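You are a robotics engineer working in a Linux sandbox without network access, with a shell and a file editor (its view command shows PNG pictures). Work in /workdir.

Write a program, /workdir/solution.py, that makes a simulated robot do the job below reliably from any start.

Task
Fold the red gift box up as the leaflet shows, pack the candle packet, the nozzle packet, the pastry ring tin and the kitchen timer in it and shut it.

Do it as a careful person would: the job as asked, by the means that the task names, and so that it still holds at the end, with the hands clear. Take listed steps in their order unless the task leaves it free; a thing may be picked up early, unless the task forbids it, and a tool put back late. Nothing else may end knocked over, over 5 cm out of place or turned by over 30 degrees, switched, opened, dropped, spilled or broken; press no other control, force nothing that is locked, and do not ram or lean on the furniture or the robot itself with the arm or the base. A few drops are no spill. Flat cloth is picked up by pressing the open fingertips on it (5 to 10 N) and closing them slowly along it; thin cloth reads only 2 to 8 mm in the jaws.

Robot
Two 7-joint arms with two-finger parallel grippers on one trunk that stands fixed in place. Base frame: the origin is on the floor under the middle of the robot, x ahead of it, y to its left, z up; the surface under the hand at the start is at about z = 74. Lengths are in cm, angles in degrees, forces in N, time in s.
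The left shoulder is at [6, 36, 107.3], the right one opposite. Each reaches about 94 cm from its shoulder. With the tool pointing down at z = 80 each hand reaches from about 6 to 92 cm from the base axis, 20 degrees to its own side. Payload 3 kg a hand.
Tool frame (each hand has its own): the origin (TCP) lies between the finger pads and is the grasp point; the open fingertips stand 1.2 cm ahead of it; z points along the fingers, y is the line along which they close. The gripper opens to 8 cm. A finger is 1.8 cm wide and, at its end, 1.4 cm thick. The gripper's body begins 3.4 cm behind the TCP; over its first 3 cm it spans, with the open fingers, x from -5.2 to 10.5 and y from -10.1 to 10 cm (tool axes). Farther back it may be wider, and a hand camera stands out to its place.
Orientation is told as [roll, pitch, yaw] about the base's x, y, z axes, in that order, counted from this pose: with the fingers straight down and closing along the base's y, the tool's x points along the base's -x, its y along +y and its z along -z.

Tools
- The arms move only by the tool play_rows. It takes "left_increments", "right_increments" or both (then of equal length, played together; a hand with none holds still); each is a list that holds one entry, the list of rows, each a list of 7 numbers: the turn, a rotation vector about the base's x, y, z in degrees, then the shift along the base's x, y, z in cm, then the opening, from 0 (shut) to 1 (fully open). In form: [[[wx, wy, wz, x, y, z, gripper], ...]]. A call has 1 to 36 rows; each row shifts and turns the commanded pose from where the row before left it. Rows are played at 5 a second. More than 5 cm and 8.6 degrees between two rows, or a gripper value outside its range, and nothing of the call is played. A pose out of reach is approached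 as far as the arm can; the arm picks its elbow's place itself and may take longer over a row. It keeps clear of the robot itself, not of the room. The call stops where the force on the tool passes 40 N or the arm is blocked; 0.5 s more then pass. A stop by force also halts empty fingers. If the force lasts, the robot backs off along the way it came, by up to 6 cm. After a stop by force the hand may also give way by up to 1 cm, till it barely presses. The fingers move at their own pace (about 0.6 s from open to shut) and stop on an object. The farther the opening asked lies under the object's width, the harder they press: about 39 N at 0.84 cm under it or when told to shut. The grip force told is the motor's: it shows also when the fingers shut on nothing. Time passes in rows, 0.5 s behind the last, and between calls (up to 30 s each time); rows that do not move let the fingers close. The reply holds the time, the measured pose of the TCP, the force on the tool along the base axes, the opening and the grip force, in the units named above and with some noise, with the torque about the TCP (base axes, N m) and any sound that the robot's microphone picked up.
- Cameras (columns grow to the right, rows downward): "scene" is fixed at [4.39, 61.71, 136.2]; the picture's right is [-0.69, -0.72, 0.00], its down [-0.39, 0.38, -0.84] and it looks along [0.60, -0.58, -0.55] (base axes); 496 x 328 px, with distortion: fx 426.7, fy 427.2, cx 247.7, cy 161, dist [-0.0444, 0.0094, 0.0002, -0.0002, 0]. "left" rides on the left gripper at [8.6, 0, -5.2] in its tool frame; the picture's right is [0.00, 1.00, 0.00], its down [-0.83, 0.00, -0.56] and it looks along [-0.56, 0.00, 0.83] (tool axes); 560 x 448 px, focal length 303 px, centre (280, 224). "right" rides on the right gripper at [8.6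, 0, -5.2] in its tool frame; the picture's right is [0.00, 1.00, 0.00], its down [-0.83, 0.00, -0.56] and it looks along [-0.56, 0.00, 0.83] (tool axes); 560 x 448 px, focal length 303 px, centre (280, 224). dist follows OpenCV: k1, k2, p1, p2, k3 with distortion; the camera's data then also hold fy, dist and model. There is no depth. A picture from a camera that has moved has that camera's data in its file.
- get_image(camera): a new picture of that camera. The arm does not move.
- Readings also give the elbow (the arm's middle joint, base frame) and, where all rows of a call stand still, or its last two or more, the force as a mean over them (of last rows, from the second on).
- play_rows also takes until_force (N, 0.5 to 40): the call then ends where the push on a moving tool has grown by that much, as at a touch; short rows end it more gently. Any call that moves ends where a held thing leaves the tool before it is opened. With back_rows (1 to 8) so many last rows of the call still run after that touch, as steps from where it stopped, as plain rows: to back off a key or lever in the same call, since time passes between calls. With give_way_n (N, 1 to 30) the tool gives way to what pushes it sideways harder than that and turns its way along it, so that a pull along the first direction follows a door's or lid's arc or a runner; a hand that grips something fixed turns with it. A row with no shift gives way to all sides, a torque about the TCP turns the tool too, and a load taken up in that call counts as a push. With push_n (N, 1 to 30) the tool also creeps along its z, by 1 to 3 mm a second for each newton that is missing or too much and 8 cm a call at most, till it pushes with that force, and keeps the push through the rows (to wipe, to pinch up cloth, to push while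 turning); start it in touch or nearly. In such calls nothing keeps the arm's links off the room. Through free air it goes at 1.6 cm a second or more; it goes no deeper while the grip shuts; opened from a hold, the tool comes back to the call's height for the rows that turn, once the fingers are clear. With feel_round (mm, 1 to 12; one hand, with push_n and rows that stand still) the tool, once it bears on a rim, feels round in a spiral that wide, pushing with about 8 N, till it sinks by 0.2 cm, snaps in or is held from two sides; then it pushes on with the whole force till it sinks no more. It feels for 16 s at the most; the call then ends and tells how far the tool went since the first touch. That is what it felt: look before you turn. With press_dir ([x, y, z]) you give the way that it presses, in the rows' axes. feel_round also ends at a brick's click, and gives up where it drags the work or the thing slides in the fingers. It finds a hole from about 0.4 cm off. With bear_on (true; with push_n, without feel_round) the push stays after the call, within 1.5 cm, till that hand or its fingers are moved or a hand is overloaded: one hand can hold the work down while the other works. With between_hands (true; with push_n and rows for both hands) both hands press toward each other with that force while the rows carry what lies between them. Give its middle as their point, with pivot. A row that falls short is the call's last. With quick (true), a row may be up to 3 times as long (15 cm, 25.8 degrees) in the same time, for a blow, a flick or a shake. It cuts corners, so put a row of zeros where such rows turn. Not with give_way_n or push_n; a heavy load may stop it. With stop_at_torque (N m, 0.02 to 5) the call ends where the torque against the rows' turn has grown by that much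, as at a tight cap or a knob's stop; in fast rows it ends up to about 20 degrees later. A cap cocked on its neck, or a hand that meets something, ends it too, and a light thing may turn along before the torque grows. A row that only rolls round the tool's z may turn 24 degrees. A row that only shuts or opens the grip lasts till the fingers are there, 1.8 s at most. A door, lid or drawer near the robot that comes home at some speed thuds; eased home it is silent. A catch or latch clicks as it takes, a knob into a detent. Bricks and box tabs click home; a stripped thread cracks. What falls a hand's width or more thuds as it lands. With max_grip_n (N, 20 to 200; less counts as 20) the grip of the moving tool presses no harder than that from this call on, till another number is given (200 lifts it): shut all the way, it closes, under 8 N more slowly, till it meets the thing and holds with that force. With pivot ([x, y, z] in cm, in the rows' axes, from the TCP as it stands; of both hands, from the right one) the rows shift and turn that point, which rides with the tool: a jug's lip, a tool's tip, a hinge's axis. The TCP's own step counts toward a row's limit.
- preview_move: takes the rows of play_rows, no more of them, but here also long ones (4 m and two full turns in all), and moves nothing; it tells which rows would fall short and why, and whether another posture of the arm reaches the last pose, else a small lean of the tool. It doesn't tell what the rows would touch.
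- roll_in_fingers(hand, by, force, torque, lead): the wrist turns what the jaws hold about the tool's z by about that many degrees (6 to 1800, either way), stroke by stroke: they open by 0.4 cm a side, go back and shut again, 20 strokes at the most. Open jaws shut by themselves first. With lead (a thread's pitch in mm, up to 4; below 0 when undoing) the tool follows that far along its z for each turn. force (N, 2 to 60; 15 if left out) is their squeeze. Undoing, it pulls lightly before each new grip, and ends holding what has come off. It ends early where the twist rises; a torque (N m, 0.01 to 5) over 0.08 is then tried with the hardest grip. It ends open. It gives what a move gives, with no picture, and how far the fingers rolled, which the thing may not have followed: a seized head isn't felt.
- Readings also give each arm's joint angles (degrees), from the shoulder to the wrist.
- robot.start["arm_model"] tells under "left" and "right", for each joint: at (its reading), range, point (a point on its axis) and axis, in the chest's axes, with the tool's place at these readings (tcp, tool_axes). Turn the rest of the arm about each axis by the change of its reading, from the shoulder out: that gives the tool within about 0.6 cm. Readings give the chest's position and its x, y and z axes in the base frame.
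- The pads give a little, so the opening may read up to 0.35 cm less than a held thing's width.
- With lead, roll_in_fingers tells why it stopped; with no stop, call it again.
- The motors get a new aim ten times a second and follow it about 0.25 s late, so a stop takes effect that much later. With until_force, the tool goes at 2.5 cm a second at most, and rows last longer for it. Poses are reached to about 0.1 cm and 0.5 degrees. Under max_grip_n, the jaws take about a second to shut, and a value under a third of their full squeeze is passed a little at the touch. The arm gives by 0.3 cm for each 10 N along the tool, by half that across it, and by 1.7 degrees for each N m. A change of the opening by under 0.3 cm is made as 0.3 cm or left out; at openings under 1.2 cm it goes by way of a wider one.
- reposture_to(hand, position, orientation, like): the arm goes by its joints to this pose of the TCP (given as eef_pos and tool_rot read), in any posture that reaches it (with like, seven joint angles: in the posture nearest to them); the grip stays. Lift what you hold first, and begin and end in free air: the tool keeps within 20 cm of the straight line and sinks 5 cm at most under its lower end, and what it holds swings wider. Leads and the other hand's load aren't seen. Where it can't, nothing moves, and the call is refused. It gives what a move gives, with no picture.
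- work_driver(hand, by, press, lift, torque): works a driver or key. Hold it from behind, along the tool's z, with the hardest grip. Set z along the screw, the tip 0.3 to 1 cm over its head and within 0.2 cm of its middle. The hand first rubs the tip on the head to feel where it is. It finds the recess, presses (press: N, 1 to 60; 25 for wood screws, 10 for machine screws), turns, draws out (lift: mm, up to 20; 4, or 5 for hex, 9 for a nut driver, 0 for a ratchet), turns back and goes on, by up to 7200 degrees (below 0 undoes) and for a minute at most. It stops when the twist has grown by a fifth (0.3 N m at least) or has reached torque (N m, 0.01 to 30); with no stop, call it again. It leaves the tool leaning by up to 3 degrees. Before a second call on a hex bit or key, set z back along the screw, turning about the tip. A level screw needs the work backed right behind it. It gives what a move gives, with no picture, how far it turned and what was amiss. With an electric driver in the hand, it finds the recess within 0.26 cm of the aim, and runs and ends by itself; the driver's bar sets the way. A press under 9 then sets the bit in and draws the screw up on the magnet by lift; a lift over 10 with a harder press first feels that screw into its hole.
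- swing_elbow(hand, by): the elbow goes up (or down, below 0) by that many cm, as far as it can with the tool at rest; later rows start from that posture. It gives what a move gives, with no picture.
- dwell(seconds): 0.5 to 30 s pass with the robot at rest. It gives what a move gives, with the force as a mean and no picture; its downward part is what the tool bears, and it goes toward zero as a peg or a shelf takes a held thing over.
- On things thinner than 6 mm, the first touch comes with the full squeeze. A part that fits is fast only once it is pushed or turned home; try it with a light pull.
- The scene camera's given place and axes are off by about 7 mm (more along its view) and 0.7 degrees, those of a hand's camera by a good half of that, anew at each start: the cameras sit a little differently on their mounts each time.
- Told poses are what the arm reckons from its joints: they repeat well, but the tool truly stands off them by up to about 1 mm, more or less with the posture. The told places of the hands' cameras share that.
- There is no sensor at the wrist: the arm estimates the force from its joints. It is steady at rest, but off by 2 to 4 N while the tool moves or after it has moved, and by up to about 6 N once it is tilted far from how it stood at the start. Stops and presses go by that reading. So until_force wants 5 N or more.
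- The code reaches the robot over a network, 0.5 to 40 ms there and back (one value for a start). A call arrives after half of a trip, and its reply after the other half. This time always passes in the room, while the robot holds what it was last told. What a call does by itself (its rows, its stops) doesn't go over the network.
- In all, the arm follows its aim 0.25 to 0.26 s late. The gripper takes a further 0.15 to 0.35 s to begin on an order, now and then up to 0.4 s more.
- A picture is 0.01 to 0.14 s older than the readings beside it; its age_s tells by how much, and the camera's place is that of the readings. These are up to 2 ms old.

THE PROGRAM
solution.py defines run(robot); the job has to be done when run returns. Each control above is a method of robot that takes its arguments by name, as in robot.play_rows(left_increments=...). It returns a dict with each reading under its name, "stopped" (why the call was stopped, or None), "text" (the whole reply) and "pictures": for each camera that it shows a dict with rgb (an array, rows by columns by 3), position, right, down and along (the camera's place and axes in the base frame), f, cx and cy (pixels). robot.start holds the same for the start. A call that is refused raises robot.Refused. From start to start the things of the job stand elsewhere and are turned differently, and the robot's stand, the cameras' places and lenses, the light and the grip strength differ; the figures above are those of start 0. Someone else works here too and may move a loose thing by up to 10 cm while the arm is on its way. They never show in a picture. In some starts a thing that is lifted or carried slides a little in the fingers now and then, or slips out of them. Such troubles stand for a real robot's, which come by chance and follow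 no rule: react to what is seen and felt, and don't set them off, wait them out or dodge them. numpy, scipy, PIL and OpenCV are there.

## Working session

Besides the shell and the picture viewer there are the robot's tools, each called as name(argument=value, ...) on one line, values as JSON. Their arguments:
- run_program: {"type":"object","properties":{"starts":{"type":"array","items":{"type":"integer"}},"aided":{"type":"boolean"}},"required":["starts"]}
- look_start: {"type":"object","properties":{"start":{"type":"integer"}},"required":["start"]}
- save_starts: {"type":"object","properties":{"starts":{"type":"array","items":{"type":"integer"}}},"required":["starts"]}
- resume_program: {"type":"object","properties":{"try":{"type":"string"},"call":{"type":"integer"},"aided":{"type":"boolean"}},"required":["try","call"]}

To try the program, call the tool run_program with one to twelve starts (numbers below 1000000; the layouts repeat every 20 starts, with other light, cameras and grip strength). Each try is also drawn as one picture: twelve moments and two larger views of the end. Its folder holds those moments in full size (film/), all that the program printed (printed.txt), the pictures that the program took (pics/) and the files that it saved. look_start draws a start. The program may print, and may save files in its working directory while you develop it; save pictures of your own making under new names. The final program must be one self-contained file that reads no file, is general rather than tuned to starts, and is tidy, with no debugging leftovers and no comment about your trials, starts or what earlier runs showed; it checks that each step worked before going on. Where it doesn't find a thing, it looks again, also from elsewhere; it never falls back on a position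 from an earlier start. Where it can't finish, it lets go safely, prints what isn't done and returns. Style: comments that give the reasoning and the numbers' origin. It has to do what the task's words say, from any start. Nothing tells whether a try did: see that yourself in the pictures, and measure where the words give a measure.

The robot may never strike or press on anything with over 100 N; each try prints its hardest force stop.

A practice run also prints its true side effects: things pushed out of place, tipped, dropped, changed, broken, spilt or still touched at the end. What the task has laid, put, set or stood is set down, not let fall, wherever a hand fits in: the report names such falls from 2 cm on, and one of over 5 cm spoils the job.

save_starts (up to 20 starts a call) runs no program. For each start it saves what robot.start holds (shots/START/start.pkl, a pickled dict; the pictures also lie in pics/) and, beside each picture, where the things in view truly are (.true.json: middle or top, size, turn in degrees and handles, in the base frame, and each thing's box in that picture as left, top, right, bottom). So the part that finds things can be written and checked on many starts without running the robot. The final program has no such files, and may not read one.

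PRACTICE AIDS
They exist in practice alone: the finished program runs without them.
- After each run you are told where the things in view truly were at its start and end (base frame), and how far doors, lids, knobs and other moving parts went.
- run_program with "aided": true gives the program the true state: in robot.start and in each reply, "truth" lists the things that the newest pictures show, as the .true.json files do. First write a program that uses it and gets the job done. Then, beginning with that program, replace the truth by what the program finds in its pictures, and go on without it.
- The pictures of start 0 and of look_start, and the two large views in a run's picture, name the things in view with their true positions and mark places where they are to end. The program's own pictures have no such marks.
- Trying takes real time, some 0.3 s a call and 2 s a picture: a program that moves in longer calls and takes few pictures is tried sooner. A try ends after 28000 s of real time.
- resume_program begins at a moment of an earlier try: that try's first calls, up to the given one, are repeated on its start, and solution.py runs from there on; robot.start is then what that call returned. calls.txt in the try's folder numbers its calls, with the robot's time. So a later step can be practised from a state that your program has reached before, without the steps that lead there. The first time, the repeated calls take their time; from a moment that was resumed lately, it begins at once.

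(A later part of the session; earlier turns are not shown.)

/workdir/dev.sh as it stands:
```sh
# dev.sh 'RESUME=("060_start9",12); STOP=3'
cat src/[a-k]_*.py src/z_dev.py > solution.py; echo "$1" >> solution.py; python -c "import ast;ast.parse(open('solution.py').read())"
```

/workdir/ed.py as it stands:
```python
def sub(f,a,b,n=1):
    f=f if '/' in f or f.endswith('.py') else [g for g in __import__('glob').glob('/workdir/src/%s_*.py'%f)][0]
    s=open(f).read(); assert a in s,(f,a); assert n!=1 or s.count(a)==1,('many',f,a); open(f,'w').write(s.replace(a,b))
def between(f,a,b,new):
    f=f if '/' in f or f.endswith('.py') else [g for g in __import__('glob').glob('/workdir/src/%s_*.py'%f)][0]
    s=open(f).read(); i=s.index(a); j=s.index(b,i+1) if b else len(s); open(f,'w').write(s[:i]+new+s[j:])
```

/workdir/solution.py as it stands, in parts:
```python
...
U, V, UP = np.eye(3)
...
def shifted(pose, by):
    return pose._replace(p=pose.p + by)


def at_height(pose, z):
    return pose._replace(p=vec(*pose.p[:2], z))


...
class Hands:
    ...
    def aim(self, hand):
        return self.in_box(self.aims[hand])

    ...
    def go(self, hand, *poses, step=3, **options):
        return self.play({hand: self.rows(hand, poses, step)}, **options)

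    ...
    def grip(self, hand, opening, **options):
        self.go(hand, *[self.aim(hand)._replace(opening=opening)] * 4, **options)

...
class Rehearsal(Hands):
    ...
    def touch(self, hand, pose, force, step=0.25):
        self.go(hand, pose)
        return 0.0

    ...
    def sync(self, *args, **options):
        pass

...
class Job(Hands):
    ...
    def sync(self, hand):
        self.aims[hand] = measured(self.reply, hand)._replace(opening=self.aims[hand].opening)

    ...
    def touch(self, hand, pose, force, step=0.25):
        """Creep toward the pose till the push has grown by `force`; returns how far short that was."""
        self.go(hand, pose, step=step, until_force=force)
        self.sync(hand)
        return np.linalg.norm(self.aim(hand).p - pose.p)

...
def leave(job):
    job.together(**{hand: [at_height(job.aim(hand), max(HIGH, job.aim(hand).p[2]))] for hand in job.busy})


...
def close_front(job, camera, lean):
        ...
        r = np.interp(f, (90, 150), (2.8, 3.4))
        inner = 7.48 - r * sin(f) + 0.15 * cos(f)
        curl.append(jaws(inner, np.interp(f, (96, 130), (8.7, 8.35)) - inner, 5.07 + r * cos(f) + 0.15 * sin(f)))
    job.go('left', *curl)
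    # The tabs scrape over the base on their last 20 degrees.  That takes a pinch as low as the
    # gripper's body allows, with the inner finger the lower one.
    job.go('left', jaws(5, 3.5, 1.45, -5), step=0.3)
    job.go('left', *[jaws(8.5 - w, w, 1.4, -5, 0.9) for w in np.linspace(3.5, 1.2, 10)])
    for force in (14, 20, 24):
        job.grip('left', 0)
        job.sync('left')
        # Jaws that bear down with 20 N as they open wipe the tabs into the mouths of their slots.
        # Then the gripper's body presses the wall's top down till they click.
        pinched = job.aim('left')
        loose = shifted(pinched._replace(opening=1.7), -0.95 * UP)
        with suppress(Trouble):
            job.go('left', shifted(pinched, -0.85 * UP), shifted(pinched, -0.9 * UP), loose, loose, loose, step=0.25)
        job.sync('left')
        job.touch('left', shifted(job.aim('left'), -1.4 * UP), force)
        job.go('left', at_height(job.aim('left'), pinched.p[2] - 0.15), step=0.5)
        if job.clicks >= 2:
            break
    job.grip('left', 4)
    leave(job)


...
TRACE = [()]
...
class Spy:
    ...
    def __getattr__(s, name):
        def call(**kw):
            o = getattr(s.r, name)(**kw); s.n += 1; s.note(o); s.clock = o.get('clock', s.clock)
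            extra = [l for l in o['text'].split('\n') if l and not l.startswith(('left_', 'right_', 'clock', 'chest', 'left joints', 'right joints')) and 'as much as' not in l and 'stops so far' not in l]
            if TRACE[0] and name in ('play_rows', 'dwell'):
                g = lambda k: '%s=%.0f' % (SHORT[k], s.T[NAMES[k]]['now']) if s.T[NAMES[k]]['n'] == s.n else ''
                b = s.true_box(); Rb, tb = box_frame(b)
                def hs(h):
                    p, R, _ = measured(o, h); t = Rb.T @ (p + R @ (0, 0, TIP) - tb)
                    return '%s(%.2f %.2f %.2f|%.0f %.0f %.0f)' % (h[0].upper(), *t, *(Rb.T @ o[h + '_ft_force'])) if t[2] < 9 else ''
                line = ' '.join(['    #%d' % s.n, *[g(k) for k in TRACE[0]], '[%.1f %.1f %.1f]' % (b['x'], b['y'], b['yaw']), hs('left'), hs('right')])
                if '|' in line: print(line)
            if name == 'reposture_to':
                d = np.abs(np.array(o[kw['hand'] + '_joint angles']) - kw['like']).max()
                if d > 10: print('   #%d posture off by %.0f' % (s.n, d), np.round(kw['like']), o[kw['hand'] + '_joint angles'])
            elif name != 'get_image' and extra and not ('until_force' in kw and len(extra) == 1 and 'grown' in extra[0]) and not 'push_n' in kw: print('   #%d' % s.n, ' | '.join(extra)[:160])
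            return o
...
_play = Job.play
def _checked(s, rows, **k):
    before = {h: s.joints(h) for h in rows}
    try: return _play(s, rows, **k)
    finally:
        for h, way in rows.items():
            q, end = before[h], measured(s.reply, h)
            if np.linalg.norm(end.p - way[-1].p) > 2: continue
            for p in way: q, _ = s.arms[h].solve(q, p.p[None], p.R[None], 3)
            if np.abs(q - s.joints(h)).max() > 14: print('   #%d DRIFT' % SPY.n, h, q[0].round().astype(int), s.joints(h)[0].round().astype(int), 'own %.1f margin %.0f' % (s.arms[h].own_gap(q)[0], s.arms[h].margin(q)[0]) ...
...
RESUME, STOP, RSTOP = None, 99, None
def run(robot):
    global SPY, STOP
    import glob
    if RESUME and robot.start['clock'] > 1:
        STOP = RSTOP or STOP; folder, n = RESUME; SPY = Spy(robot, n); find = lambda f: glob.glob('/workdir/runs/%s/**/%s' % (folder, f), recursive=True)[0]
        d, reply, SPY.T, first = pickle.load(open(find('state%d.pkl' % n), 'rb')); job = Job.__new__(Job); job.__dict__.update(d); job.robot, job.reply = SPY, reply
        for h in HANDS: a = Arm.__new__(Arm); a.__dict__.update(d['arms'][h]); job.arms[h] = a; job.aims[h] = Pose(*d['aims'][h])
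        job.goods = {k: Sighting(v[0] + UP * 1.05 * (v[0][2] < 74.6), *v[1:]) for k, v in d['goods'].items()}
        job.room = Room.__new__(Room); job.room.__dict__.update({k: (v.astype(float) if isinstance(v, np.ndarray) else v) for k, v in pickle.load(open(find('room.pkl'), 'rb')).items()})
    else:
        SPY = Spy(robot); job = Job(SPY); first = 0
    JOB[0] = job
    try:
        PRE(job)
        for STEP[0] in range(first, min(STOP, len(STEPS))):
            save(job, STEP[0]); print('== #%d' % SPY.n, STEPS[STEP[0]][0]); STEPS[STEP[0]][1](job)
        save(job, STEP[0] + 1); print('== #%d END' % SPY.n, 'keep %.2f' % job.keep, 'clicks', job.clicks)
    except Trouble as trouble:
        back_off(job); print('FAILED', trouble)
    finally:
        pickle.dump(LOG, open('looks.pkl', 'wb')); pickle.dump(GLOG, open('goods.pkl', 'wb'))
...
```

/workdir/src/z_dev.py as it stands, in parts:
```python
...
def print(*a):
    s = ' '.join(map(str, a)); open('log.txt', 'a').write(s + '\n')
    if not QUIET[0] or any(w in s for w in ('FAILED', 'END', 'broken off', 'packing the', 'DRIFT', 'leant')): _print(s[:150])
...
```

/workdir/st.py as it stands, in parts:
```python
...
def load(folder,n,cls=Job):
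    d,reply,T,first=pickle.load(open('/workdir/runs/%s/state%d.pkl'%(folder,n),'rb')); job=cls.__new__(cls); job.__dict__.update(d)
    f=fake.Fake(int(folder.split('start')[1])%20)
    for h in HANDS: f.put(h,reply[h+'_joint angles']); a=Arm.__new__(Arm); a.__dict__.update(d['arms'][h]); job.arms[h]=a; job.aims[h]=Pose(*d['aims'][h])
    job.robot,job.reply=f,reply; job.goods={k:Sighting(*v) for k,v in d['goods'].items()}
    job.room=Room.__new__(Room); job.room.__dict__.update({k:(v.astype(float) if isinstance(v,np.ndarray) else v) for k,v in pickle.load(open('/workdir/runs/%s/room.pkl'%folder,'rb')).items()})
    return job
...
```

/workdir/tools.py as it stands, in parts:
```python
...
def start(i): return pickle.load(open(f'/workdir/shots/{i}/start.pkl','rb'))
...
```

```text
truly, parts that move: red gift box right side turns from 90 (shut) to 0 (open) degrees: -0 at the start, -0 to 147.1 on the way, 86.9 at the end; red gift box right front ear turns from 90 (shut) to 0 (open) degrees: -0 at the start, -24.8 to 136.3 on the way, 89.6 at the end; red gift box right back ear turns from 90 (shut) to 0 (open) degrees: 0 at the start, -25.2 to 145.6 on the way, 84.1 at the end; red gift box front wall turns from 90 (shut) to 0 (open) degrees: -0 at the start, -0.1 to 91 on the way, 89.2 at the end; red gift box back wall turns from 90 (shut) to 0 (open) degrees: -0 at the start, -0.1 to 2.4 on the way, 0.9 at the end; red gift box wall top turns from 90 (shut) to 0 (open) degrees: -0 at the start, -0.2 to 97.9 on the way, 72.2 at the end; red gift box inner wall turns from 90 (shut) to 0 (open) degrees: 0 at the start, 0 to 112 on the way, 100.3 at the end; red gift box left side turns from 90 (shut) to 0 (open) degrees: -0 at the start, -0 to 146.2 on the way, 88.3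 at the end
Traceback (most recent call last):
  File "solution.py", line 2079, in run
    save(job, STEP[0]); print('== #%d' % SPY.n, STEPS[STEP[0]][0]); STEPS[STEP[0]][1](job)
                                                                    ~~~~~~~~~~~~~~~~~^^^^^
  File "solution.py", line 1895, in fold_front
    attempt(job, close_front, options(lean=(20,), camera=(-1, 1)), shut)
    ~~~~~~~^^^^^^^^^^^^^^^^^^^^^^^^^^^^^^^^^^^^^^^^^^^^^^^^^^^^^^^^^^^^^
  File "solution.py", line 2013, in attempt
    save(job, STEP[0]); return _attempt(job, motion, *a, **k)
                               ~~~~~~~~^^^^^^^^^^^^^^^^^^^^^^
  File "solution.py", line 1832, in attempt
    perform(job, motion, variants)
    ~~~~~~~^^^^^^^^^^^^^^^^^^^^^^^
  File "solution.py", line 1001, in perform
    return motion(job, **plan.variant)
  File "solution.py", line 2041, in run_it
    try: return motion(job, **variant)
                ~~~~~~^^^^^^^^^^^^^^^^
  File "solution.py", line 1311, in close_front
    job.go('left', at_height(job.aim('left'), pinched.p[2] - 0.15), step=0.5)
    ~~~~~~^^^^^^^^^^^^^^^^^^^^^^^^^^^^^^^^^^^^^^^^^^^^^^^^^^^^^^^^^^^^^^^^^^^
  File "solution.py", line 684, in go
    return self.play({hand: self.rows(hand, poses, step)}, **options)
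           ~~~~~~~~~^^^^^^^^^^^^^^^^^^^^^^^^^^^^^^^^^^^^^^^^^^^^^^^^^
  File "solution.py", line 2049, in _checked
    try: return _play(s, rows, **k)
                ~~~~~^^^^^^^^^^^^^^
  File "solution.py", line 785, in play
    return self.play({hand: way[done:] for hand, way in rows.items()}, slack, **options)
           ~~~~~~~~~^^^^^^^^^^^^^^^^^^^^^^^^^^^^^^^^^^^^^^^^^^^^^^^^^^^^^^^^^^^^^^^^^^^^
TypeError: _checked() takes 2 positional arguments but 3 were given

start 32: the program ran to its end; ended at 77 s after 60 calls; force stops 0; side effects: none; picture: runs/075_start32/film.png
truly, at the start (base frame, cm): red gift box middle [58.6, -24.3, 74.1], turned 144.0 degrees; candle packet middle [63.6, 2.7, 75.4], turned 159.0 degrees; red gift box inside top [58.5, -24.4, 74.3], turned 144.0 degrees; nozzle packet middle [53.3, 14.5, 75.4], turned 164.0 degrees; pastry ring tin middle [66.1, 10.1, 75.4], turned 71.0 degrees; kitchen timer middle [50.8, 7.1, 75.4], turned 71.0 degrees; white goods tray middle [58.2, 8.6, 74.6], turned 71.0 degrees; red gift box left side middle [66.8, -30.3, 74.1], turned to -0.0 degrees (shut 90.0, open 0.0); red gift box back wall middle [52.4, -32.9, 74.1], turned to -0.0 degrees (shut 90.0, open 0.0); red gift box left back ear middle [60.5, -38.8, 74.1], turned to 0.0 degrees (shut 90.0, open 0.0); red gift box front wall middle [64.9, -15.7, 74.1], turned to -0.0 degrees (shut 90.0, open 0.0); blue t-shirt middle [81.5, 34.9, 76.8], its own corners (two of the hem, then the upper outer ends) [[75.2, 36.7, 74.2], [78.1, 28.0, 74.2], [81.1, 25.3, 74.1], [77.1, 43.2, 74.1]], the middle of its top edge [91.5, 32.8, 74.2], 20% lying open; red gift box left front ear middle [73.1, -21.6, 74.1], turned to -0.0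 degrees (shut 90.0, open 0.0); red gift box right side middle [50.5, -18.3, 74.1], turned to -0.0 degrees (shut 90.0, open 0.0); red gift box wall top middle [66.6, -13.5, 74.1], turned to -0.0 degrees (shut 90.0, open 0.0); red gift box right back ear middle [44.2, -26.8, 74.1], turned to 0.0 degrees (shut 90.0, open 0.0)
truly, at the end (base frame, cm): red gift box middle [58.7, -24.5, 74.2], turned 143.0 degrees; candle packet middle [63.6, 2.7, 75.4], turned 159.0 degrees; red gift box inside top [58.6, -24.6, 74.3], turned 143.0 degrees; nozzle packet middle [53.3, 14.5, 75.4], turned 164.0 degrees; pastry ring tin middle [66.1, 10.1, 75.4], turned 71.0 degrees; kitchen timer middle [50.8, 7.1, 75.4], turned 71.0 degrees; red gift box wall top middle [66.7, -13.7, 74.2], turned to -0.0 degrees (shut 90.0, open 0.0); red gift box inner wall middle [68.4, -11.5, 74.2], turned to -0.0 degrees (shut 90.0, open 0.0); red gift box front wall middle [65.1, -16.0, 74.2], turned to 0.0 degrees (shut 90.0, open 0.0); red gift box lid flap middle [40.5, -48.7, 74.1], turned to 0.0 degrees (shut 90.0, open 0.0); red gift box lid middle [46.2, -41.0, 74.2], turned to -0.0 degrees (shut 90.0, open 0.0); red gift box right front ear middle [57.2, -9.9, 75.1], turned to 0.0 degrees (shut 90.0, open 0.0); red gift box leaflet middle [88.8, -19.9, 87.3], turned -90.0 degrees; red gift box left front ear middle [73.2, -21.9, 74.2], turned to 0.0 degrees (shut 90.0, open 0.0); red gift box left lid wing middle [53.3, -46.7, 74.2], turned to 0.0 degrees (shut 90.0, open 0.0); red gift box right lid wing middle [38.8, -35.8, 74.2], turned to 0.0 degrees (shut 90.0, open 0.0)
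truly, parts that move: red gift box left side turns from 90 (shut) to 0 (open) degrees: -0 at the start, -0 to -0 on the way, 0 at the end; red gift box back wall turns from 90 (shut) to 0 (open) degrees: -0 at the start, -0 to -0 on the way, 0 at the end; red gift box left back ear turns from 90 (shut) to 0 (open) degrees: 0 at the start, 0 to 0 on the way, 0 at the end; red gift box front wall turns from 90 (shut) to 0 (open) degrees: -0 at the start, -0 to -0 on the way, 0 at the end; red gift box left front ear turns from 90 (shut) to 0 (open) degrees: -0 at the start, -0 to -0 on the way, 0 at the end; red gift box right side turns from 90 (shut) to 0 (open) degrees: -0 at the start, -0 to 46.1 on the way, 23.5 at the end; red gift box wall top turns from 90 (shut) to 0 (open) degrees: -0 at the start, -0 to -0 on the way, -0 at the end; red gift box right back ear turns from 90 (shut) to 0 (open) degrees: 0 at the start, 0 to 0 on the way, 0 at the end
stand_side broken off: the arms cannot reach for stand_side
stand_side broken off: the arms cannot reach for stand_side
stand_side broken off: the arms cannot reach for stand_side
FAILED could not stand the near side

start 33: the program ran to its end; ended at 1361 s after 761 calls; force stops 0; side effects: none; picture: runs/075_start33/film.png
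truly, at the start (base frame, cm): red gift box middle [57.9, -27.3, 74.1], turned -149.0 degrees; candle packet middle [58.3, 8.1, 75.4], turned -21.0 degrees; red gift box inside top [58.0, -27.4, 74.3], turned -149.0 degrees; nozzle packet middle [68.5, -3.7, 75.4], turned -16.0 degrees; pastry ring tin middle [55.7, 0.8, 75.4], turned -109.0 degrees; kitchen timer middle [71.0, 3.7, 75.4], turned -109.0 degrees; red gift box right side middle [49.3, -32.5, 74.1], turned to -0.0 degrees (shut 90.0, open 0.0); red gift box front wall middle [52.4, -18.2, 74.1], turned to -0.0 degrees (shut 90.0, open 0.0); red gift box right front ear middle [43.7, -23.3, 74.1], turned to -0.0 degrees (shut 90.0, open 0.0); red gift box back wall middle [63.4, -36.4, 74.1], turned to -0.0 degrees (shut 90.0, open 0.0); red gift box wall top middle [51.0, -15.8, 74.1], turned to -0.0 degrees (shut 90.0, open 0.0); red gift box right back ear middle [54.8, -41.6, 74.1], turned to 0.0 degrees (shut 90.0, open 0.0); red gift box left side middle [66.6, -22.0, 74.1], turned to -0.0 degrees (shut 90.0, open 0.0); red gift box inner wall middle [49.5, -13.5, 74.1], turned to 0.0 degrees (shut 90.0, open 0.0); white goods tray middle [63.6, 2.2, 74.6], turned -109.0 degrees; red gift box left front ear middle [61.0, -12.9, 74.1], turned to -0.0 degrees (shut 90.0, open 0.0)
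truly, at the end (base frame, cm): red gift box middle [57.1, -33.9, 74.1], turned 180.0 degrees; red gift box wall top middle [57.2, -26.0, 79.1], turned to 84.9 degrees (shut 90.0, open 0.0); red gift box front wall middle [57.2, -25.7, 76.6], turned to 89.4 degrees (shut 90.0, open 0.0); red gift box inner wall middle [57.2, -26.4, 76.7], turned to 94.2 degrees (shut 90.0, open 0.0); red gift box lid flap middle [57.2, -26.8, 76.7], turned to 86.1 degrees (shut 90.0, open 0.0); red gift box lid middle [57.1, -34.6, 78.9], turned to 93.6 degrees (shut 90.0, open 0.0); red gift box right back ear middle [52.2, -41.7, 76.6], turned to 89.4 degrees (shut 90.0, open 0.0); red gift box right lid wing middle [50.0, -34.2, 77.0], turned to 90.6 degrees (shut 90.0, open 0.0); red gift box right side middle [49.5, -33.8, 76.6], turned to 89.8 degrees (shut 90.0, open 0.0); red gift box left lid wing middle [64.3, -34.3, 77.0], turned to 90.6 degrees (shut 90.0, open 0.0); red gift box back wall middle [57.1, -42.1, 76.6], turned to 87.5 degrees (shut 90.0, open 0.0); red gift box left side middle [64.8, -33.9, 76.6], turned to 89.4 degrees (shut 90.0, open 0.0); white goods tray middle [63.6, 2.2, 74.6], turned -109.0 degrees; red gift box leaflet middle [92.2, -36.2, 87.3], turned -88.0 degrees
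truly, parts that move: red gift box right side turns from 90 (shut) to 0 (open) degrees: -0 at the start, -0 to 147.9 on the way, 89.8 at the end; red gift box front wall turns from 90 (shut) to 0 (open) degrees: -0 at the start, -0 to 91.6 on the way, 89.4 at the end; red gift box right front ear turns from 90 (shut) to 0 (open) degrees: -0 at the start, -27.2 to 138.5 on the way, 89.6 at the end; red gift box back wall turns from 90 (shut) to 0 (open) degrees: -0 at the start, -0.2 to 90.5 on the way, 87.5 at the end; red gift box wall top turns from 90 (shut) to 0 (open) degrees: -0 at the start, -0.2 to 97.5 on the way, 84.9 at the end; red gift box right back ear turns from 90 (shut) to 0 (open) degrees: 0 at the start, -27.6 to 145.1 on the way, 89.4 at the end; red gift box left side turns from 90 (shut) to 0 (open) degrees: -0 at the start, -0 to 146.5 on the way, 89.4 at the end; red gift box inner wall turns from 90 (shut) to 0 (open) degrees: 0 at the start, -1.5 to 109.2 on the way, 94.2 at the end
packing the nozzle packet: the left jaws read 0.0 cm
== #761 END keep 0.56 clicks 2

start 35: the program ran to its end; ended at 1195 s after 673 calls; force stops 0; side effects: none; picture: runs/075_start35/film.png
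truly, at the start (base frame, cm): red gift box middle [52.4, -11.1, 74.1], turned -179.0 degrees; candle packet middle [58.5, 37.6, 75.4], turned -113.0 degrees; red gift box inside top [52.4, -11.2, 74.3], turned -179.0 degrees; nozzle packet middle [46.5, 27.7, 75.4], turned -108.0 degrees; pastry ring tin middle [51.2, 40.3, 75.4], turned 159.0 degrees; kitchen timer middle [53.8, 24.9, 75.4], turned 159.0 degrees; red gift box leaflet middle [77.7, -1.0, 87.3], turned -89.0 degrees; red gift box front wall middle [52.2, -0.4, 74.1], turned to -0.0 degrees (shut 90.0, open 0.0); red gift box wall top middle [52.1, 2.4, 74.1], turned to -0.0 degrees (shut 90.0, open 0.0); white goods tray middle [52.5, 32.4, 74.6], turned 159.0 degrees; red gift box left front ear middle [62.3, -0.1, 74.1], turned to -0.0 degrees (shut 90.0, open 0.0); red gift box inner wall middle [52.1, 5.1, 74.1], turned to 0.0 degrees (shut 90.0, open 0.0); red gift box left side middle [62.6, -10.8, 74.1], turned to -0.0 degrees (shut 90.0, open 0.0); red gift box right front ear middle [42.1, -0.5, 74.1], turned to -0.0 degrees (shut 90.0, open 0.0); red gift box right side middle [42.3, -11.3, 74.1], turned to -0.0 degrees (shut 90.0, open 0.0); red gift box back wall middle [52.7, -21.7, 74.1], turned to -0.0 degrees (shut 90.0, open 0.0)
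truly, at the end (base frame, cm): red gift box wall top middle [55.1, -14.4, 79.1], turned to 84.9 degrees (shut 90.0, open 0.0); red gift box lid flap middle [54.9, -15.2, 77.0], turned to 86.8 degrees (shut 90.0, open 0.0); red gift box front wall middle [55.2, -14.1, 76.6], turned to 89.4 degrees (shut 90.0, open 0.0); red gift box inner wall middle [55.0, -14.8, 76.7], turned to 94.2 degrees (shut 90.0, open 0.0); red gift box lid middle [52.8, -22.7, 79.0], turned to 92.8 degrees (shut 90.0, open 0.0); red gift box left back ear middle [55.7, -30.9, 76.6], turned to 89.5 degrees (shut 90.0, open 0.0); red gift box left lid wing middle [59.8, -24.3, 77.1], turned to 91.1 degrees (shut 90.0, open 0.0); red gift box leaflet middle [77.7, -1.0, 87.3], turned -89.0 degrees; red gift box left side middle [60.4, -24.0, 76.6], turned to 89.3 degrees (shut 90.0, open 0.0); red gift box right lid wing middle [46.0, -20.5, 77.1], turned to 91.0 degrees (shut 90.0, open 0.0); red gift box right side middle [45.7, -19.9, 76.6], turned to 90.0 degrees (shut 90.0, open 0.0); red gift box back wall middle [50.8, -30.0, 76.6], turned to 87.4 degrees (shut 90.0, open 0.0)
truly, parts that move: red gift box front wall turns from 90 (shut) to 0 (open) degrees: -0 at the start, -0 to 91.6 on the way, 89.4 at the end; red gift box wall top turns from 90 (shut) to 0 (open) degrees: -0 at the start, -0 to 97.1 on the way, 84.9 at the end; red gift box left front ear turns from 90 (shut) to 0 (open) degrees: -0 at the start, -6.7 to 134.5 on the way, 89.6 at the end; red gift box inner wall turns from 90 (shut) to 0 (open) degrees: 0 at the start, -1.5 to 105.1 on the way, 94.2 at the end; red gift box left side turns from 90 (shut) to 0 (open) degrees: -0 at the start, -0 to 145.4 on the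 way, 89.3 at the end; red gift box right front ear turns from 90 (shut) to 0 (open) degrees: -0 at the start, -8.9 to 135.9 on the way, 89.6 at the end; red gift box right side turns from 90 (shut) to 0 (open) degrees: -0 at the start, -0 to 147 on the way, 90 at the end; red gift box back wall turns from 90 (shut) to 0 (open) degrees: -0 at the start, -0.1 to 90.5 on the way, 87.4 at the end
== #673 END keep 0.56 clicks 2

start 36: the program ran to its end; ended at 1187 s after 684 calls; force stops 0; side effects: none; picture: runs/075_start36/film.png
truly, at the start (base frame, cm): red gift box middle [61.2, -16.7, 74.1], turned -179.0 degrees; candle packet middle [72.6, 13.1, 75.4], turned -178.0 degrees; red gift box inside top [61.2, -16.9, 74.3], turned -179.0 degrees; nozzle packet middle [58.6, 19.9, 75.4], turned -173.0 degrees; pastry ring tin middle [72.1, 20.9, 75.4], turned 94.0 degrees; kitchen timer middle [59.2, 12.2, 75.4], turned 94.0 degrees; white goods tray middle [65.4, 16.4, 74.6], turned 94.0 degrees; red gift box left side middle [71.3, -16.6, 74.1], turned to -0.0 degrees (shut 90.0, open 0.0); red gift box back wall middle [61.3, -27.4, 74.1], turned to -0.0 degrees (shut 90.0, open 0.0); red gift box left back ear middle [71.4, -27.1, 74.1], turned to 0.0 degrees (shut 90.0, open 0.0); red gift box leaflet middle [90.4, -26.7, 87.3], turned -86.0 degrees; red gift box right side middle [51.0, -16.9, 74.1], turned to -0.0 degrees (shut 90.0, open 0.0); red gift box front wall middle [61.0, -6.1, 74.1], turned to -0.0 degrees (shut 90.0, open 0.0); red gift box left front ear middle [71.1, -5.8, 74.1], turned to -0.0 degrees (shut 90.0, open 0.0); red gift box right back ear middle [51.2, -27.5, 74.1], turned to 0.0 degrees (shut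 90.0, open 0.0); red gift box lid middle [61.5, -37.5, 74.1], turned to 0.0 degrees (shut 90.0, open 0.0)
truly, at the end (base frame, cm): red gift box wall top middle [62.4, -14.3, 79.1], turned to 84.9 degrees (shut 90.0, open 0.0); red gift box front wall middle [62.5, -13.9, 76.6], turned to 89.4 degrees (shut 90.0, open 0.0); red gift box inner wall middle [62.3, -14.6, 76.7], turned to 94.2 degrees (shut 90.0, open 0.0); red gift box lid middle [60.1, -22.5, 78.8], turned to 94.4 degrees (shut 90.0, open 0.0); red gift box right back ear middle [53.5, -28.1, 76.6], turned to 89.4 degrees (shut 90.0, open 0.0); red gift box right lid wing middle [53.2, -20.4, 76.9], turned to 89.8 degrees (shut 90.0, open 0.0); red gift box right side middle [52.9, -19.8, 76.6], turned to 89.9 degrees (shut 90.0, open 0.0); red gift box left lid wing middle [67.1, -24.2, 76.9], turned to 89.8 degrees (shut 90.0, open 0.0); red gift box back wall middle [58.1, -29.8, 76.6], turned to 87.6 degrees (shut 90.0, open 0.0); red gift box left side middle [67.7, -23.9, 76.6], turned to 89.6 degrees (shut 90.0, open 0.0); white goods tray middle [65.4, 16.4, 74.6], turned 94.0 degrees; red gift box leaflet middle [90.4, -26.7, 87.3], turned -86.0 degrees
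truly, parts that move: red gift box left side turns from 90 (shut) to 0 (open) degrees: -0 at the start, -0 to 147.4 on the way, 89.6 at the end; red gift box back wall turns from 90 (shut) to 0 (open) degrees: -0 at the start, -0.2 to 90.5 on the way, 87.6 at the end; red gift box left back ear turns from 90 (shut) to 0 (open) degrees: 0 at the start, -25.9 to 140.4 on the way, 89.6 at the end; red gift box right side turns from 90 (shut) to 0 (open) degrees: -0 at the start, -0 to 145.9 on the way, 89.9 at the end; red gift box front wall turns from 90 (shut) to 0 (open) degrees: -0 at the start, -0 to 90.7 on the way, 89.4 at the end; red gift box left front ear turns from 90 (shut) to 0 (open) degrees: -0 at the start, -25.5 to 133.5 on the way, 89.6 at the end; red gift box right back ear turns from 90 (shut) to 0 (open) degrees: 0 at the start, -21.9 to 144.3 on the way, 89.4 at the end; red gift box lid turns from 90 (shut) to 0 (open) degrees: 0 at the start, -3.5 to 94.4 on the way, 94.4 at the end
== #684 END keep 0.57 clicks 2
```

```bash
cd /workdir; f(){ grep -v '^    #' runs/075_start$1/log.txt | cut -c1-170; }; echo 32; f 32 | head -8; echo 30; tail -12 runs/075_start30/log.txt | cut -c1-170; echo 26; f 26 | head -12; echo 28;  f 28 | head -20
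```

```text
32
== #0 find the things
== #20 fold up the sides
#20 t22 lift_side  score 4.0 [ 58.6 -24.4 -36.4] bite=0.5 side=near lean=22 worker=left 
  #50 inspect q1.00 err [-0.06 -0.01  0.07] NS=26.0/23.5
#50 t71 stand_side  score 0.0 None None 
stand_side broken off: the arms cannot reach for stand_side
  #54 inspect q1.00 err [-0.06 -0.01  0.08] NS=26.8/23.5 NFE=-1.4/0.0 NBE=-2.0/0.0
#54 t74 stand_side  score 0.0 None None 
30
    #270 FS=88 fr=89 to=72 in=101 [54.9 -26.1 30.0] L(4.97 7.68 0.75|-1 -0 9) R(-0.26 -14.67 6.30|-2 2 2)
    #271 FS=88 fr=89 to=72 in=101 [54.9 -26.1 30.0] L(4.93 7.68 0.75|-1 -2 5) R(-0.26 -14.68 6.29|-2 2 2)
    #272 FS=88 fr=89 to=72 in=100 [54.8 -26.0 30.0] L(5.02 7.58 1.43|-2 -2 2) R(-0.22 -14.81 6.29|-2 2 2)
    #273 FS=88 fr=90 to=68 in=112 [55.0 -26.3 30.0] L(5.00 7.86 1.53|-2 -2 4) R(-0.25 -14.45 6.29|-2 2 2)
    #274 FS=88 fr=90 to=70 in=108 [55.0 -26.3 30.0] L(5.01 7.97 0.79|-2 1 10) R(-0.25 -14.44 6.30|-2 2 2)
    #275 FS=88 fr=90 to=70 in=108 [55.0 -26.3 30.0] L(4.96 7.91 0.79|-1 -1 4) R(-0.24 -14.43 6.30|-0 3 3)
    #276 FS=88 fr=90 to=70 in=108 [55.0 -26.3 30.0] L(4.93 7.91 1.34|-2 -1 2) R(-0.24 -14.46 6.28|-0 3 3)
    #277 FS=88 fr=90 to=72 in=108 [55.0 -26.4 30.0] L(5.05 7.96 1.48|-2 0 4) R(-0.20 -14.36 6.30|-0 3 3)
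    #278 FS=88 fr=89 to=72 in=101 [54.9 -26.1 30.0] L(5.05 7.66 0.76|-1 2 11) R(-0.26 -14.67 6.30|-0 3 3)
    #279 FS=88 fr=89 to=72 in=100 [54.9 -26.1 30.0] L(5.03 7.64 0.75|-2 2 6) R(-0.26 -14.66 6.30|-1 3 2)
    #280 FS=88 fr=89 to=72 in=100 [54.8 -26.0 30.0] L(5.07 7.64 1.25|-2 1 3) R(-0.22 -14.82 6.29|-1 3 2)
   #280 stopped in row 2 (left hand): the held thing left the tool; the commanded pose is now the measured one
26
== #0 find the things
== #20 fold up the sides
#20 t22 lift_side  score 4.0 [ 57.8 -25.4 -24. ] bite=0.5 side=near lean=22 worker=left 
  #49 inspect q1.00 err [-0.16  0.05  0.13] NS=24.1/23.0
#49 t71 stand_side  score 3.6 [ 57.8 -25.6 -24.9] peak=131.0 side=near lean=14 worker=right 
  #73 inspect q0.99 err [-0.05  0.02  0.43] NS=72.2/72.5 NFE=-0.6/0.0 NBE=-1.0/0.0
#73 t115 stand_side PLACE score 4.0 [ 54. -22.   0.] peak=156.66 side=near lean=22 worker=left 
#73 t115 slide_box  score 4.0 [ 58.  -25.6 -24.6] lean=0 camera=1 hand=left 
  #92 inspect q0.99 err [-0.1   0.05  0.18] 
#92 t147 stand_side  score 4.0 [ 53.9 -21.9   0.2] peak=156.66 side=near lean=22 worker=left 
  #115 inspect q0.98 err [-0.13 -0.01  0.01] NS=86.0/86.1 NFE=-9.9/-9.4 NBE=-9.9/-9.6
#115 t187 lift_side  score 4.0 [ 53.9 -22.    0. ] bite=0.5 side=far lean=22 worker=right 
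28
== #0 find the things
== #19 fold up the sides
#19 t20 lift_side  score 1.7 [ 50.4 -20.4  28.2] bite=0.5 side=near lean=22 worker=right 
   #37 stopped in row 13 (left hand): the force on the tool passed its limit at 40 N (the readings are from after the stop); the commanded pose is now the measured one
lift_side broken off: stopped in row 13 (left hand): the force on the tool passed its limit at 40 N (the readings are from after the stop); the commanded pose is now the 
  #48 inspect q1.00 err [-0.06  0.   -0.01] NS=0.7/2.6
#48 t61 lift_side  score 1.6 [ 50.4 -20.3  29. ] bite=0.6 side=near lean=22 worker=right 
  #77 inspect q1.00 err [ 0.04 -0.02  0.32] NS=25.4/24.1
#77 t107 stand_side  score 3.4 [ 50.5 -20.2  29.3] peak=131.0 side=near lean=14 worker=right 
  #101 inspect q1.00 err [-0.05 -0.04 -0.51] NS=75.1/75.2 NFE=-0.3/-0.3 NBE=-0.6/-0.4
#101 t150 stand_side  score 3.4 [ 50.5 -20.1  29.5] peak=150.74 side=near lean=14 worker=right 
  #123 inspect q0.99 err [-0.04  0.   -0.51] NS=84.9/85.1 NFE=-5.5/-5.9 NBE=-6.4/-6.1
#123 t188 lift_side  score 4.0 [ 50.6 -20.1  29.5] bite=0.5 side=far lean=22 worker=left 
  #151 inspect q0.99 err [ 0.01 -0.04 -0.09] FS=23.5/22.8
#151 t233 stand_side  score 4.0 [ 50.5 -20.1  29.9] peak=154.27 side=far lean=22 worker=left 
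  #174 inspect q0.98 err [-0.01  0.03 -0.05] FS=83.7/84.0 FFE=-5.8/-5.6 FBE=-6.2/-5.8
== #174 fold in the ears
#174 t274 fold_ears PLACE score 4.0 [ 48. -26.  30.] worker=right peaks={'far': 151, 'near': 151} lean=20 tilt=0 
#174 t274 slide_box  score 4.0 [ 50.5 -20.2  30. ] lean=0 camera=1 hand=left 
  #194 inspect q0.98 err [-0.03 -0.01  0.12] 
```

```bash
cd /workdir && f(){ grep -v '^    #' runs/075_start$1/log.txt | cut -c1-150; }; f 21 | grep -E 'score|DRIFT|posture off|stopped' | cut -c1-110; for s in 24 25 26 28 33 35 36; do echo "-- $s"; f $s | grep -E 'DRIFT|posture off|stopped|NONE|heard|leant'; done
```

```text
#20 t22 lift_side  score 4.0 [ 47.3 -21.2   0.5] bite=0.5 side=near lean=22 worker=left 
#49 t70 stand_side  score 4.0 [ 47.2 -21.2   0.1] peak=131.0 side=near lean=22 worker=left 
#71 t107 stand_side  score 4.0 [ 47.2 -21.3   0.1] peak=151.48 side=near lean=22 worker=left 
#93 t145 lift_side PLACE score 4.0 [ 42. -18.   0.] bite=0.5 side=far lean=22 worker=left 
#93 t145 slide_box  score 4.0 [ 47.2 -21.3   0.1] lean=0 camera=1 hand=left 
#112 t177 lift_side  score 4.0 [ 42. -18.   0.] bite=0.5 side=far lean=22 worker=left 
#141 t224 lift_side  score 4.0 [ 41.8 -18.1   0.6] bite=0.6 side=far lean=22 worker=left 
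#169 t271 stand_side  score 4.0 [ 41.5 -18.2   1.1] peak=155.43 side=far lean=22 worker=right 
#195 t317 fold_ears PLACE score 4.0 [ 48. -30.  15.] worker=right peaks={'far': 150, 'near': 150} lean=20 tilt
#195 t317 slide_box  score 4.0 [ 41.3 -18.2   0.4] lean=0 camera=1 hand=left 
#214 t357 fold_ears  score 4.0 [ 48.  -29.9  15.1] worker=right peaks={'far': 150, 'near': 150} lean=20 tilt=1
#240 t411 fold_ears  score 4.0 [ 48.  -29.8  15.2] worker=left peaks={'far': 141, 'near': 141} lean=20 tilt=0 
#265 t462 lift_front  score 4.0 [ 48.  -29.9  15.2] bite=0.5 lean=20 camera=-1 
#300 t526 close_front  score 4.0 [ 48.  -30.   15.2] lean=20 camera=1 
#335 t582 roll_tray  score 4.0 [ 48.1 -30.3  15.2] lean=20 camera=-1 hand=right 
#359 t633 twist_tab PLACE score 4.0 [ 48. -30.   0.] name=near wing lean=64 camera=1 holder_camera=-1 
#359 t633 slide_box  score 4.0 [ 48.2 -30.5  14.9] lean=0 camera=1 hand=left 
#376 t662 twist_tab  score 4.0 [ 48.1 -30.   -0.1] name=near wing lean=64 camera=1 holder_camera=-1 
#404 t709 twist_tab  score 3.5 [ 48.1 -30.2  -0.2] name=far wing lean=64 camera=-1 holder_camera=-1 
#434 t762 twist_tab PLACE score 3.8 [ 48. -22.   0.] name=flap lean=0 camera=-1 holder_camera=-1 
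#434 t762 slide_box  score 4.0 [ 48.1 -30.4  -0.3] lean=0 camera=1 hand=left 
#454 t803 twist_tab  score 4.0 [ 48.  -22.   -0.3] name=flap lean=0 camera=-1 holder_camera=-1 
#483 t851 stand_wings  score 4.0 [ 48.  -22.1  -0.6] peaks={'far': 154, 'near': 154} tilt=13 
#517 t926 roll_tray  score 4.0 [ 48.  -22.3  -0.4] lean=20 camera=-1 hand=right 
#551 t989 carry  score 4.0 [ 48.1 -22.4  -0.4] name=kitchen timer camera=-1 (5.55, np.True_)
#572 t1024 push_back  score 4.0 [ 48.1 -22.1  -0.3] name=kitchen timer end=-4.47 camera=-1 
#596 t1062 carry  score 4.0 [ 48.1 -21.7  -0.4] name=nozzle packet camera=-1 (4.4, np.True_)
#617 t1098 push_back  score 4.0 [ 48.1 -21.7  -0.4] name=nozzle packet end=-5.05 camera=-1 
#642 t1138 carry  score 4.0 [ 48.  -21.5  -0.6] name=candle packet camera=-1 (4.2, np.True_)
#668 t1178 carry  score 4.0 [ 48.1 -21.4  -0.6] name=pastry ring tin camera=-1 (5.3, np.True_)
#701 t1226 shut_lid PLACE score 4.0 [ 51. -30. -15.] lean=10 
#701 t1226 slide_box  score 4.0 [ 48.1 -21.5  -0.7] lean=0 camera=1 hand=left 
#718 t1267 shut_lid  score 4.0 [ 51.1 -30.  -15.1] lean=10 
-- 24
   #334 heard: click, click
-- 25
   #252 heard: click, click
-- 26
   #133 stopped in row 10 (left hand): the force on the tool passed its limit at 40 N (the readings are from after the stop); the commanded pose is no
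lift_side broken off: stopped in row 10 (left hand): the force on the tool passed its limit at 40 N (the readings are from after the stop); the comman
   #322 stopped in row 7 (left hand): the force on the tool passed its limit at 66 N (the readings are from after the stop); the commanded pose is now
   #330 heard: click, click
-- 28
   #37 stopped in row 13 (left hand): the force on the tool passed its limit at 40 N (the readings are from after the stop); the commanded pose is now
lift_side broken off: stopped in row 13 (left hand): the force on the tool passed its limit at 40 N (the readings are from after the stop); the comman
   #303 heard: click, click
-- 33
   #278 heard: click, click
-- 35
   #270 heard: click, click
-- 36
   #21 posture off by 31 [-51.  -0.  54. 109.   8.  71. -89.] [-19.7, 0.0, 22.9, 108.7, 8.0, 71.2, -88.7]
   #250 posture off by 10 [  34.    5.   -2.  126.   19.   39. -117.] [24.2, 5.1, 7.6, 126.2, 17.4, 38.6, -116.0]
   #251 posture off by 18 [  38.    2.  -10.  132.   26.   35. -157.] [20.1, 1.5, 7.3, 132.0, 25.6, 35.1, -156.6]
   #271 heard: click, click
```

```bash
cd /workdir && cat > w.py <<'EOF'
import pickle,glob,re
for f in sorted(glob.glob('runs/075_start21/state*.pkl'),key=lambda f:int(re.findall(r'\d+',f)[-1])):
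    T=pickle.load(open(f,'rb'))[2]
    L=T.get('leaflet')
    print(f[-12:],L['centre'],L['yaw'],L['n'],end=' | ')
print(); print(L)
EOF
python w.py 2>&1 | tail -4; grep -A22 'close_front  score' runs/075_start30/log.txt | tail -13 | cut -c1-130;  grep -B4 -A10 '#322 stopped' runs/075_start26/log.txt | cut -c1-130
```

```text
1/state0.pkl [76.4, -24.2, 87.3] -79.0 0 | /state20.pkl [76.4, -24.2, 87.3] -79.0 4 | /state49.pkl [76.4, -24.2, 87.3] -79.0 4 | /state71.pkl [76.4, -24.2, 87.3] -79.0 4 | /state93.pkl [76.4, -24.2, 87.3] -79.0 4 | state141.pkl [76.4, -24.2, 87.3] -79.0 137 | state169.pkl [76.4, -24.2, 87.3] -79.0 165 | state195.pkl [76.4, -24.2, 87.3] -79.0 171 | state240.pkl [76.4, -24.2, 87.3] -79.0 171 | state265.pkl [76.4, -24.2, 87.3] -79.0 171 | state300.pkl [76.4, -24.2, 87.3] -79.0 171 | state335.pkl [76.4, -24.2, 87.3] -79.0 171 | state359.pkl [76.4, -24.2, 87.3] -79.0 171 | state404.pkl [76.4, -24.2, 87.3] -79.0 171 | state434.pkl [76.4, -24.2, 87.3] -79.0 171 | state483.pkl [76.4, -24.2, 87.3] -79.0 171 | state517.pkl [76.4, -24.2, 87.3] -79.0 517 | state543.pkl [76.4, -24.2, 87.3] -79.0 521 | state701.pkl [76.4, -24.2, 87.3] -79.0 650 | state752.pkl [76.4, -26.5, 87.3] -77.0 714 | 
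{'name': 'red gift box leaflet', 'centre': [76.4, -26.5, 87.3], 'size': [42.0, 19.3, 26.5], 'yaw': -77.0, 'tilt': 0, 'foot_top_z': [74.0, 100.5], 'n': 714}
    #265 FS=85 fr=88 to=65 in=22 [55.4 -27.0 30.0] L(4.93 7.50 5.74|-1 -0 3) R(-0.23 -13.63 6.30|-2 0 0)
    #266 FS=90 fr=90 to=98 in=34 [55.1 -26.4 30.0] L(4.90 6.82 3.12|-2 -1 6) R(-0.29 -14.32 6.29|-2 0 0)
    #267 FS=90 fr=90 to=98 in=48 [55.0 -26.2 30.0] L(4.90 6.73 1.68|0 -1 7) R(-0.29 -14.54 6.30|-2 1 0)
    #268 FS=89 fr=90 to=71 in=109 [55.1 -26.4 30.0] L(4.93 7.93 1.65|-2 -3 6) R(-0.28 -14.31 6.29|-1 1 1)
    #269 FS=89 fr=90 to=71 in=109 [55.1 -26.4 30.0] L(4.93 7.94 1.65|-2 -3 6) R(-0.28 -14.31 6.30|-1 1 1)
    #270 FS=88 fr=89 to=72 in=101 [54.9 -26.1 30.0] L(4.97 7.68 0.75|-1 -0 9) R(-0.26 -14.67 6.30|-2 2 2)
    #271 FS=88 fr=89 to=72 in=101 [54.9 -26.1 30.0] L(4.93 7.68 0.75|-1 -2 5) R(-0.26 -14.68 6.29|-2 2 2)
    #272 FS=88 fr=89 to=72 in=100 [54.8 -26.0 30.0] L(5.02 7.58 1.43|-2 -2 2) R(-0.22 -14.81 6.29|-2 2 2)
    #273 FS=88 fr=90 to=68 in=112 [55.0 -26.3 30.0] L(5.00 7.86 1.53|-2 -2 4) R(-0.25 -14.45 6.29|-2 2 2)
    #274 FS=88 fr=90 to=70 in=108 [55.0 -26.3 30.0] L(5.01 7.97 0.79|-2 1 10) R(-0.25 -14.44 6.30|-2 2 2)
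    #275 FS=88 fr=90 to=70 in=108 [55.0 -26.3 30.0] L(4.96 7.91 0.79|-1 -1 4) R(-0.24 -14.43 6.30|-0 3 3)
    #276 FS=88 fr=90 to=70 in=108 [55.0 -26.3 30.0] L(4.93 7.91 1.34|-2 -1 2) R(-0.24 -14.46 6.28|-0 3 3)
    #277 FS=88 fr=90 to=72 in=108 [55.0 -26.4 30.0] L(5.05 7.96 1.48|-2 0 4) R(-0.20 -14.36 6.30|-0 3 3)
    #319  fr=88 to=97 in=50 [54.1 -26.2 0.0] L(-5.21 6.84 1.59|-0 2 4) R(-0.35 -14.57 6.21|1 0 -2)
    #320  fr=90 to=71 in=109 [54.0 -26.2 1.0] L(-5.06 7.95 1.52|1 -1 2) R(-0.50 -14.57 6.20|1 -0 -2)
    #321  fr=90 to=71 in=109 [54.0 -26.2 1.0] L(-5.06 7.95 1.52|1 -2 1) R(-0.50 -14.56 6.21|1 -0 -2)
    #322  fr=89 to=73 in=99 [54.0 -25.9 0.0] L(-5.27 7.61 0.72|0 2 2) R(-0.25 -14.88 6.20|1 -1 -2)
   #322 stopped in row 7 (left hand): the force on the tool passed its limit at 66 N (the readings are from after the stop); the c
    #323  fr=89 to=73 in=99 [54.0 -25.9 0.0] L(-5.26 7.56 0.72|-1 0 1) R(-0.25 -14.88 6.20|1 -1 -3)
    #324  fr=89 to=73 in=99 [53.9 -25.8 0.0] L(-5.23 7.55 1.36|-1 -1 -1) R(-0.14 -14.98 6.20|1 -1 -2)
    #325  fr=90 to=69 in=111 [54.0 -26.2 0.0] L(-5.24 7.83 1.43|-0 0 1) R(-0.25 -14.58 6.20|1 -1 -2)
    #326  fr=90 to=70 in=108 [54.1 -26.2 0.0] L(-5.27 7.86 0.76|-2 1 8) R(-0.36 -14.57 6.21|1 -0 -2)
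    #327  fr=90 to=70 in=108 [54.1 -26.2 0.0] L(-5.33 7.80 0.78|1 0 2) R(-0.35 -14.58 6.20|-0 0 -3)
    #328  fr=90 to=70 in=108 [54.1 -26.2 0.0] L(-5.42 7.95 1.17|-0 0 -0) R(-0.34 -14.58 6.20|0 0 -3)
    #329  fr=90 to=73 in=107 [54.1 -26.2 0.0] L(-5.36 7.86 1.30|0 -1 1) R(-0.35 -14.58 6.20|0 0 -3)
    #330  fr=90 to=84 in=95 [54.1 -26.3 0.0] L(-5.31 7.97 0.64|-2 0 7) R(-0.36 -14.47 6.21|0 -1 -3)
   #330 heard: click, click
    #331  fr=89 to=91 in=88 [54.1 -26.3 0.0] L(-5.27 7.94 0.54|0 -0 2) R(-0.35 -14.48 6.21|1 0 -1)
```

```bash
cd /workdir && cat > /tmp/e3.py <<'EOF'
from ed import *
sub('z',"def _checked(s, rows, **k):","def _checked(s, rows, *a, **k):")
sub('z',"try: return _play(s, rows, **k)","try: return _play(s, rows, *a, **k)")
sub('z',"return '%s(%.2f %.2f %.2f|%.0f %.0f %.0f)' % (h[0].upper(), *t, *(Rb.T @ o[h + '_ft_force'])) if t[2] < 9 else ''","return '%s(%.2f %.2f %.2f|%.0f %.0f %.0f|%.2f %.0f)' % (h[0].upper(), *t, *(Rb.T @ o[h + '_ft_force']), o[h + '_grip_width'], o[h + '_gripper_force']) if t[2] < 9 else ''")
sub('z',"STOP = RSTOP or STOP; folder, n = RESUME; SPY = Spy(robot, n); find = lambda f: glob.glob('/workdir/runs/%s/**/%s' % (folder, f), recursive=True)[0]",
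 "STOP = RSTOP or STOP; folder, n = min(RESUME, key=lambda r: abs(pickle.load(open('/workdir/runs/%s/state%d.pkl' % r, 'rb'))[1].get('clock', 0) - robot.start['clock'])); SPY = Spy(robot, n); find = lambda f: '/workdir/runs/%s/%s' % (folder, f)")
sub('z',"            if TRACE[0] and name in","            L = s.T.get('leaflet')\n            if L and getattr(s, 'L', L['centre']) != L['centre']: print('   #%d LEAFLET' % s.n, s.L, L['centre'])\n            if L: s.L = L['centre']\n            if TRACE[0] and name in")
between('h',"    for force in (14, 20, 24):","    job.grip('left', 4)\n    leave(job)","""    for force in (26, 32, 35):
        job.grip('left', 0, max_grip_n=200)
        # A lighter pinch still keeps the tabs over their slots, and lets the jaws slide down till the
        # gripper's body presses on the wall's top.
        job.grip('left', 0, max_grip_n=20)
        job.sync('left')
        pinched = job.aim('left')
        job.touch('left', at_height(pinched, 1.0), force)
        if job.clicks >= 2:
            break
        loose = shifted(job.aim('left')._replace(opening=1.7), -0.7 * UP)
        with suppress(Trouble):
            job.go('left', *[loose._replace(opening=0)] * 3, *[loose] * 3, step=0.25)
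        job.sync('left')
        job.touch('left', shifted(job.aim('left'), -1.4 * UP), force - 10)
        if job.clicks >= 2:
            break
        job.go('left', at_height(job.aim('left'), pinched.p[2] - 0.15), step=0.5)
""")
EOF
PYTHONPATH=. python /tmp/e3.py; grep 'close_front  score' runs/075_start{26,30}/log.txt
sh dev.sh 'COUNT=2; RSTOP=4; RESUME=[("075_start30",'$(grep 'close_front  score' runs/075_start30/log.txt | grep -o '^#[0-9]*' | tr -d '#')'),("075_start26",'$(grep 'close_front  score' runs/075_start26/log.txt | grep -o '^#[0-9]*' | tr -d '#')')]
close_front=traced(close_front,("front","top","inner"),36)'; tail -2 solution.py; ls runs/075_start30/state* runs/075_start26/state{2,3}*
```

```text
runs/075_start26/log.txt:#300 t525 close_front  score 4.0 [ 53.9 -26.2   0.4] lean=20 camera=-1 
runs/075_start30/log.txt:#248 t440 close_front  score 4.0 [ 54.9 -26.2  30. ] lean=20 camera=1 
COUNT=2; RSTOP=4; RESUME=[("075_start30",248),("075_start26",300)]
close_front=traced(close_front,("front","top","inner"),36)
runs/075_start26/state20.pkl
runs/075_start26/state240.pkl
runs/075_start26/state265.pkl
runs/075_start26/state300.pkl
runs/075_start26/state343.pkl
runs/075_start26/state369.pkl
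runs/075_start30/state0.pkl
runs/075_start30/state140.pkl
runs/075_start30/state163.pkl
runs/075_start30/state18.pkl
runs/075_start30/state188.pkl
runs/075_start30/state213.pkl
runs/075_start30/state248.pkl
runs/075_start30/state48.pkl
runs/075_start30/state70.pkl
runs/075_start30/state92.pkl
```

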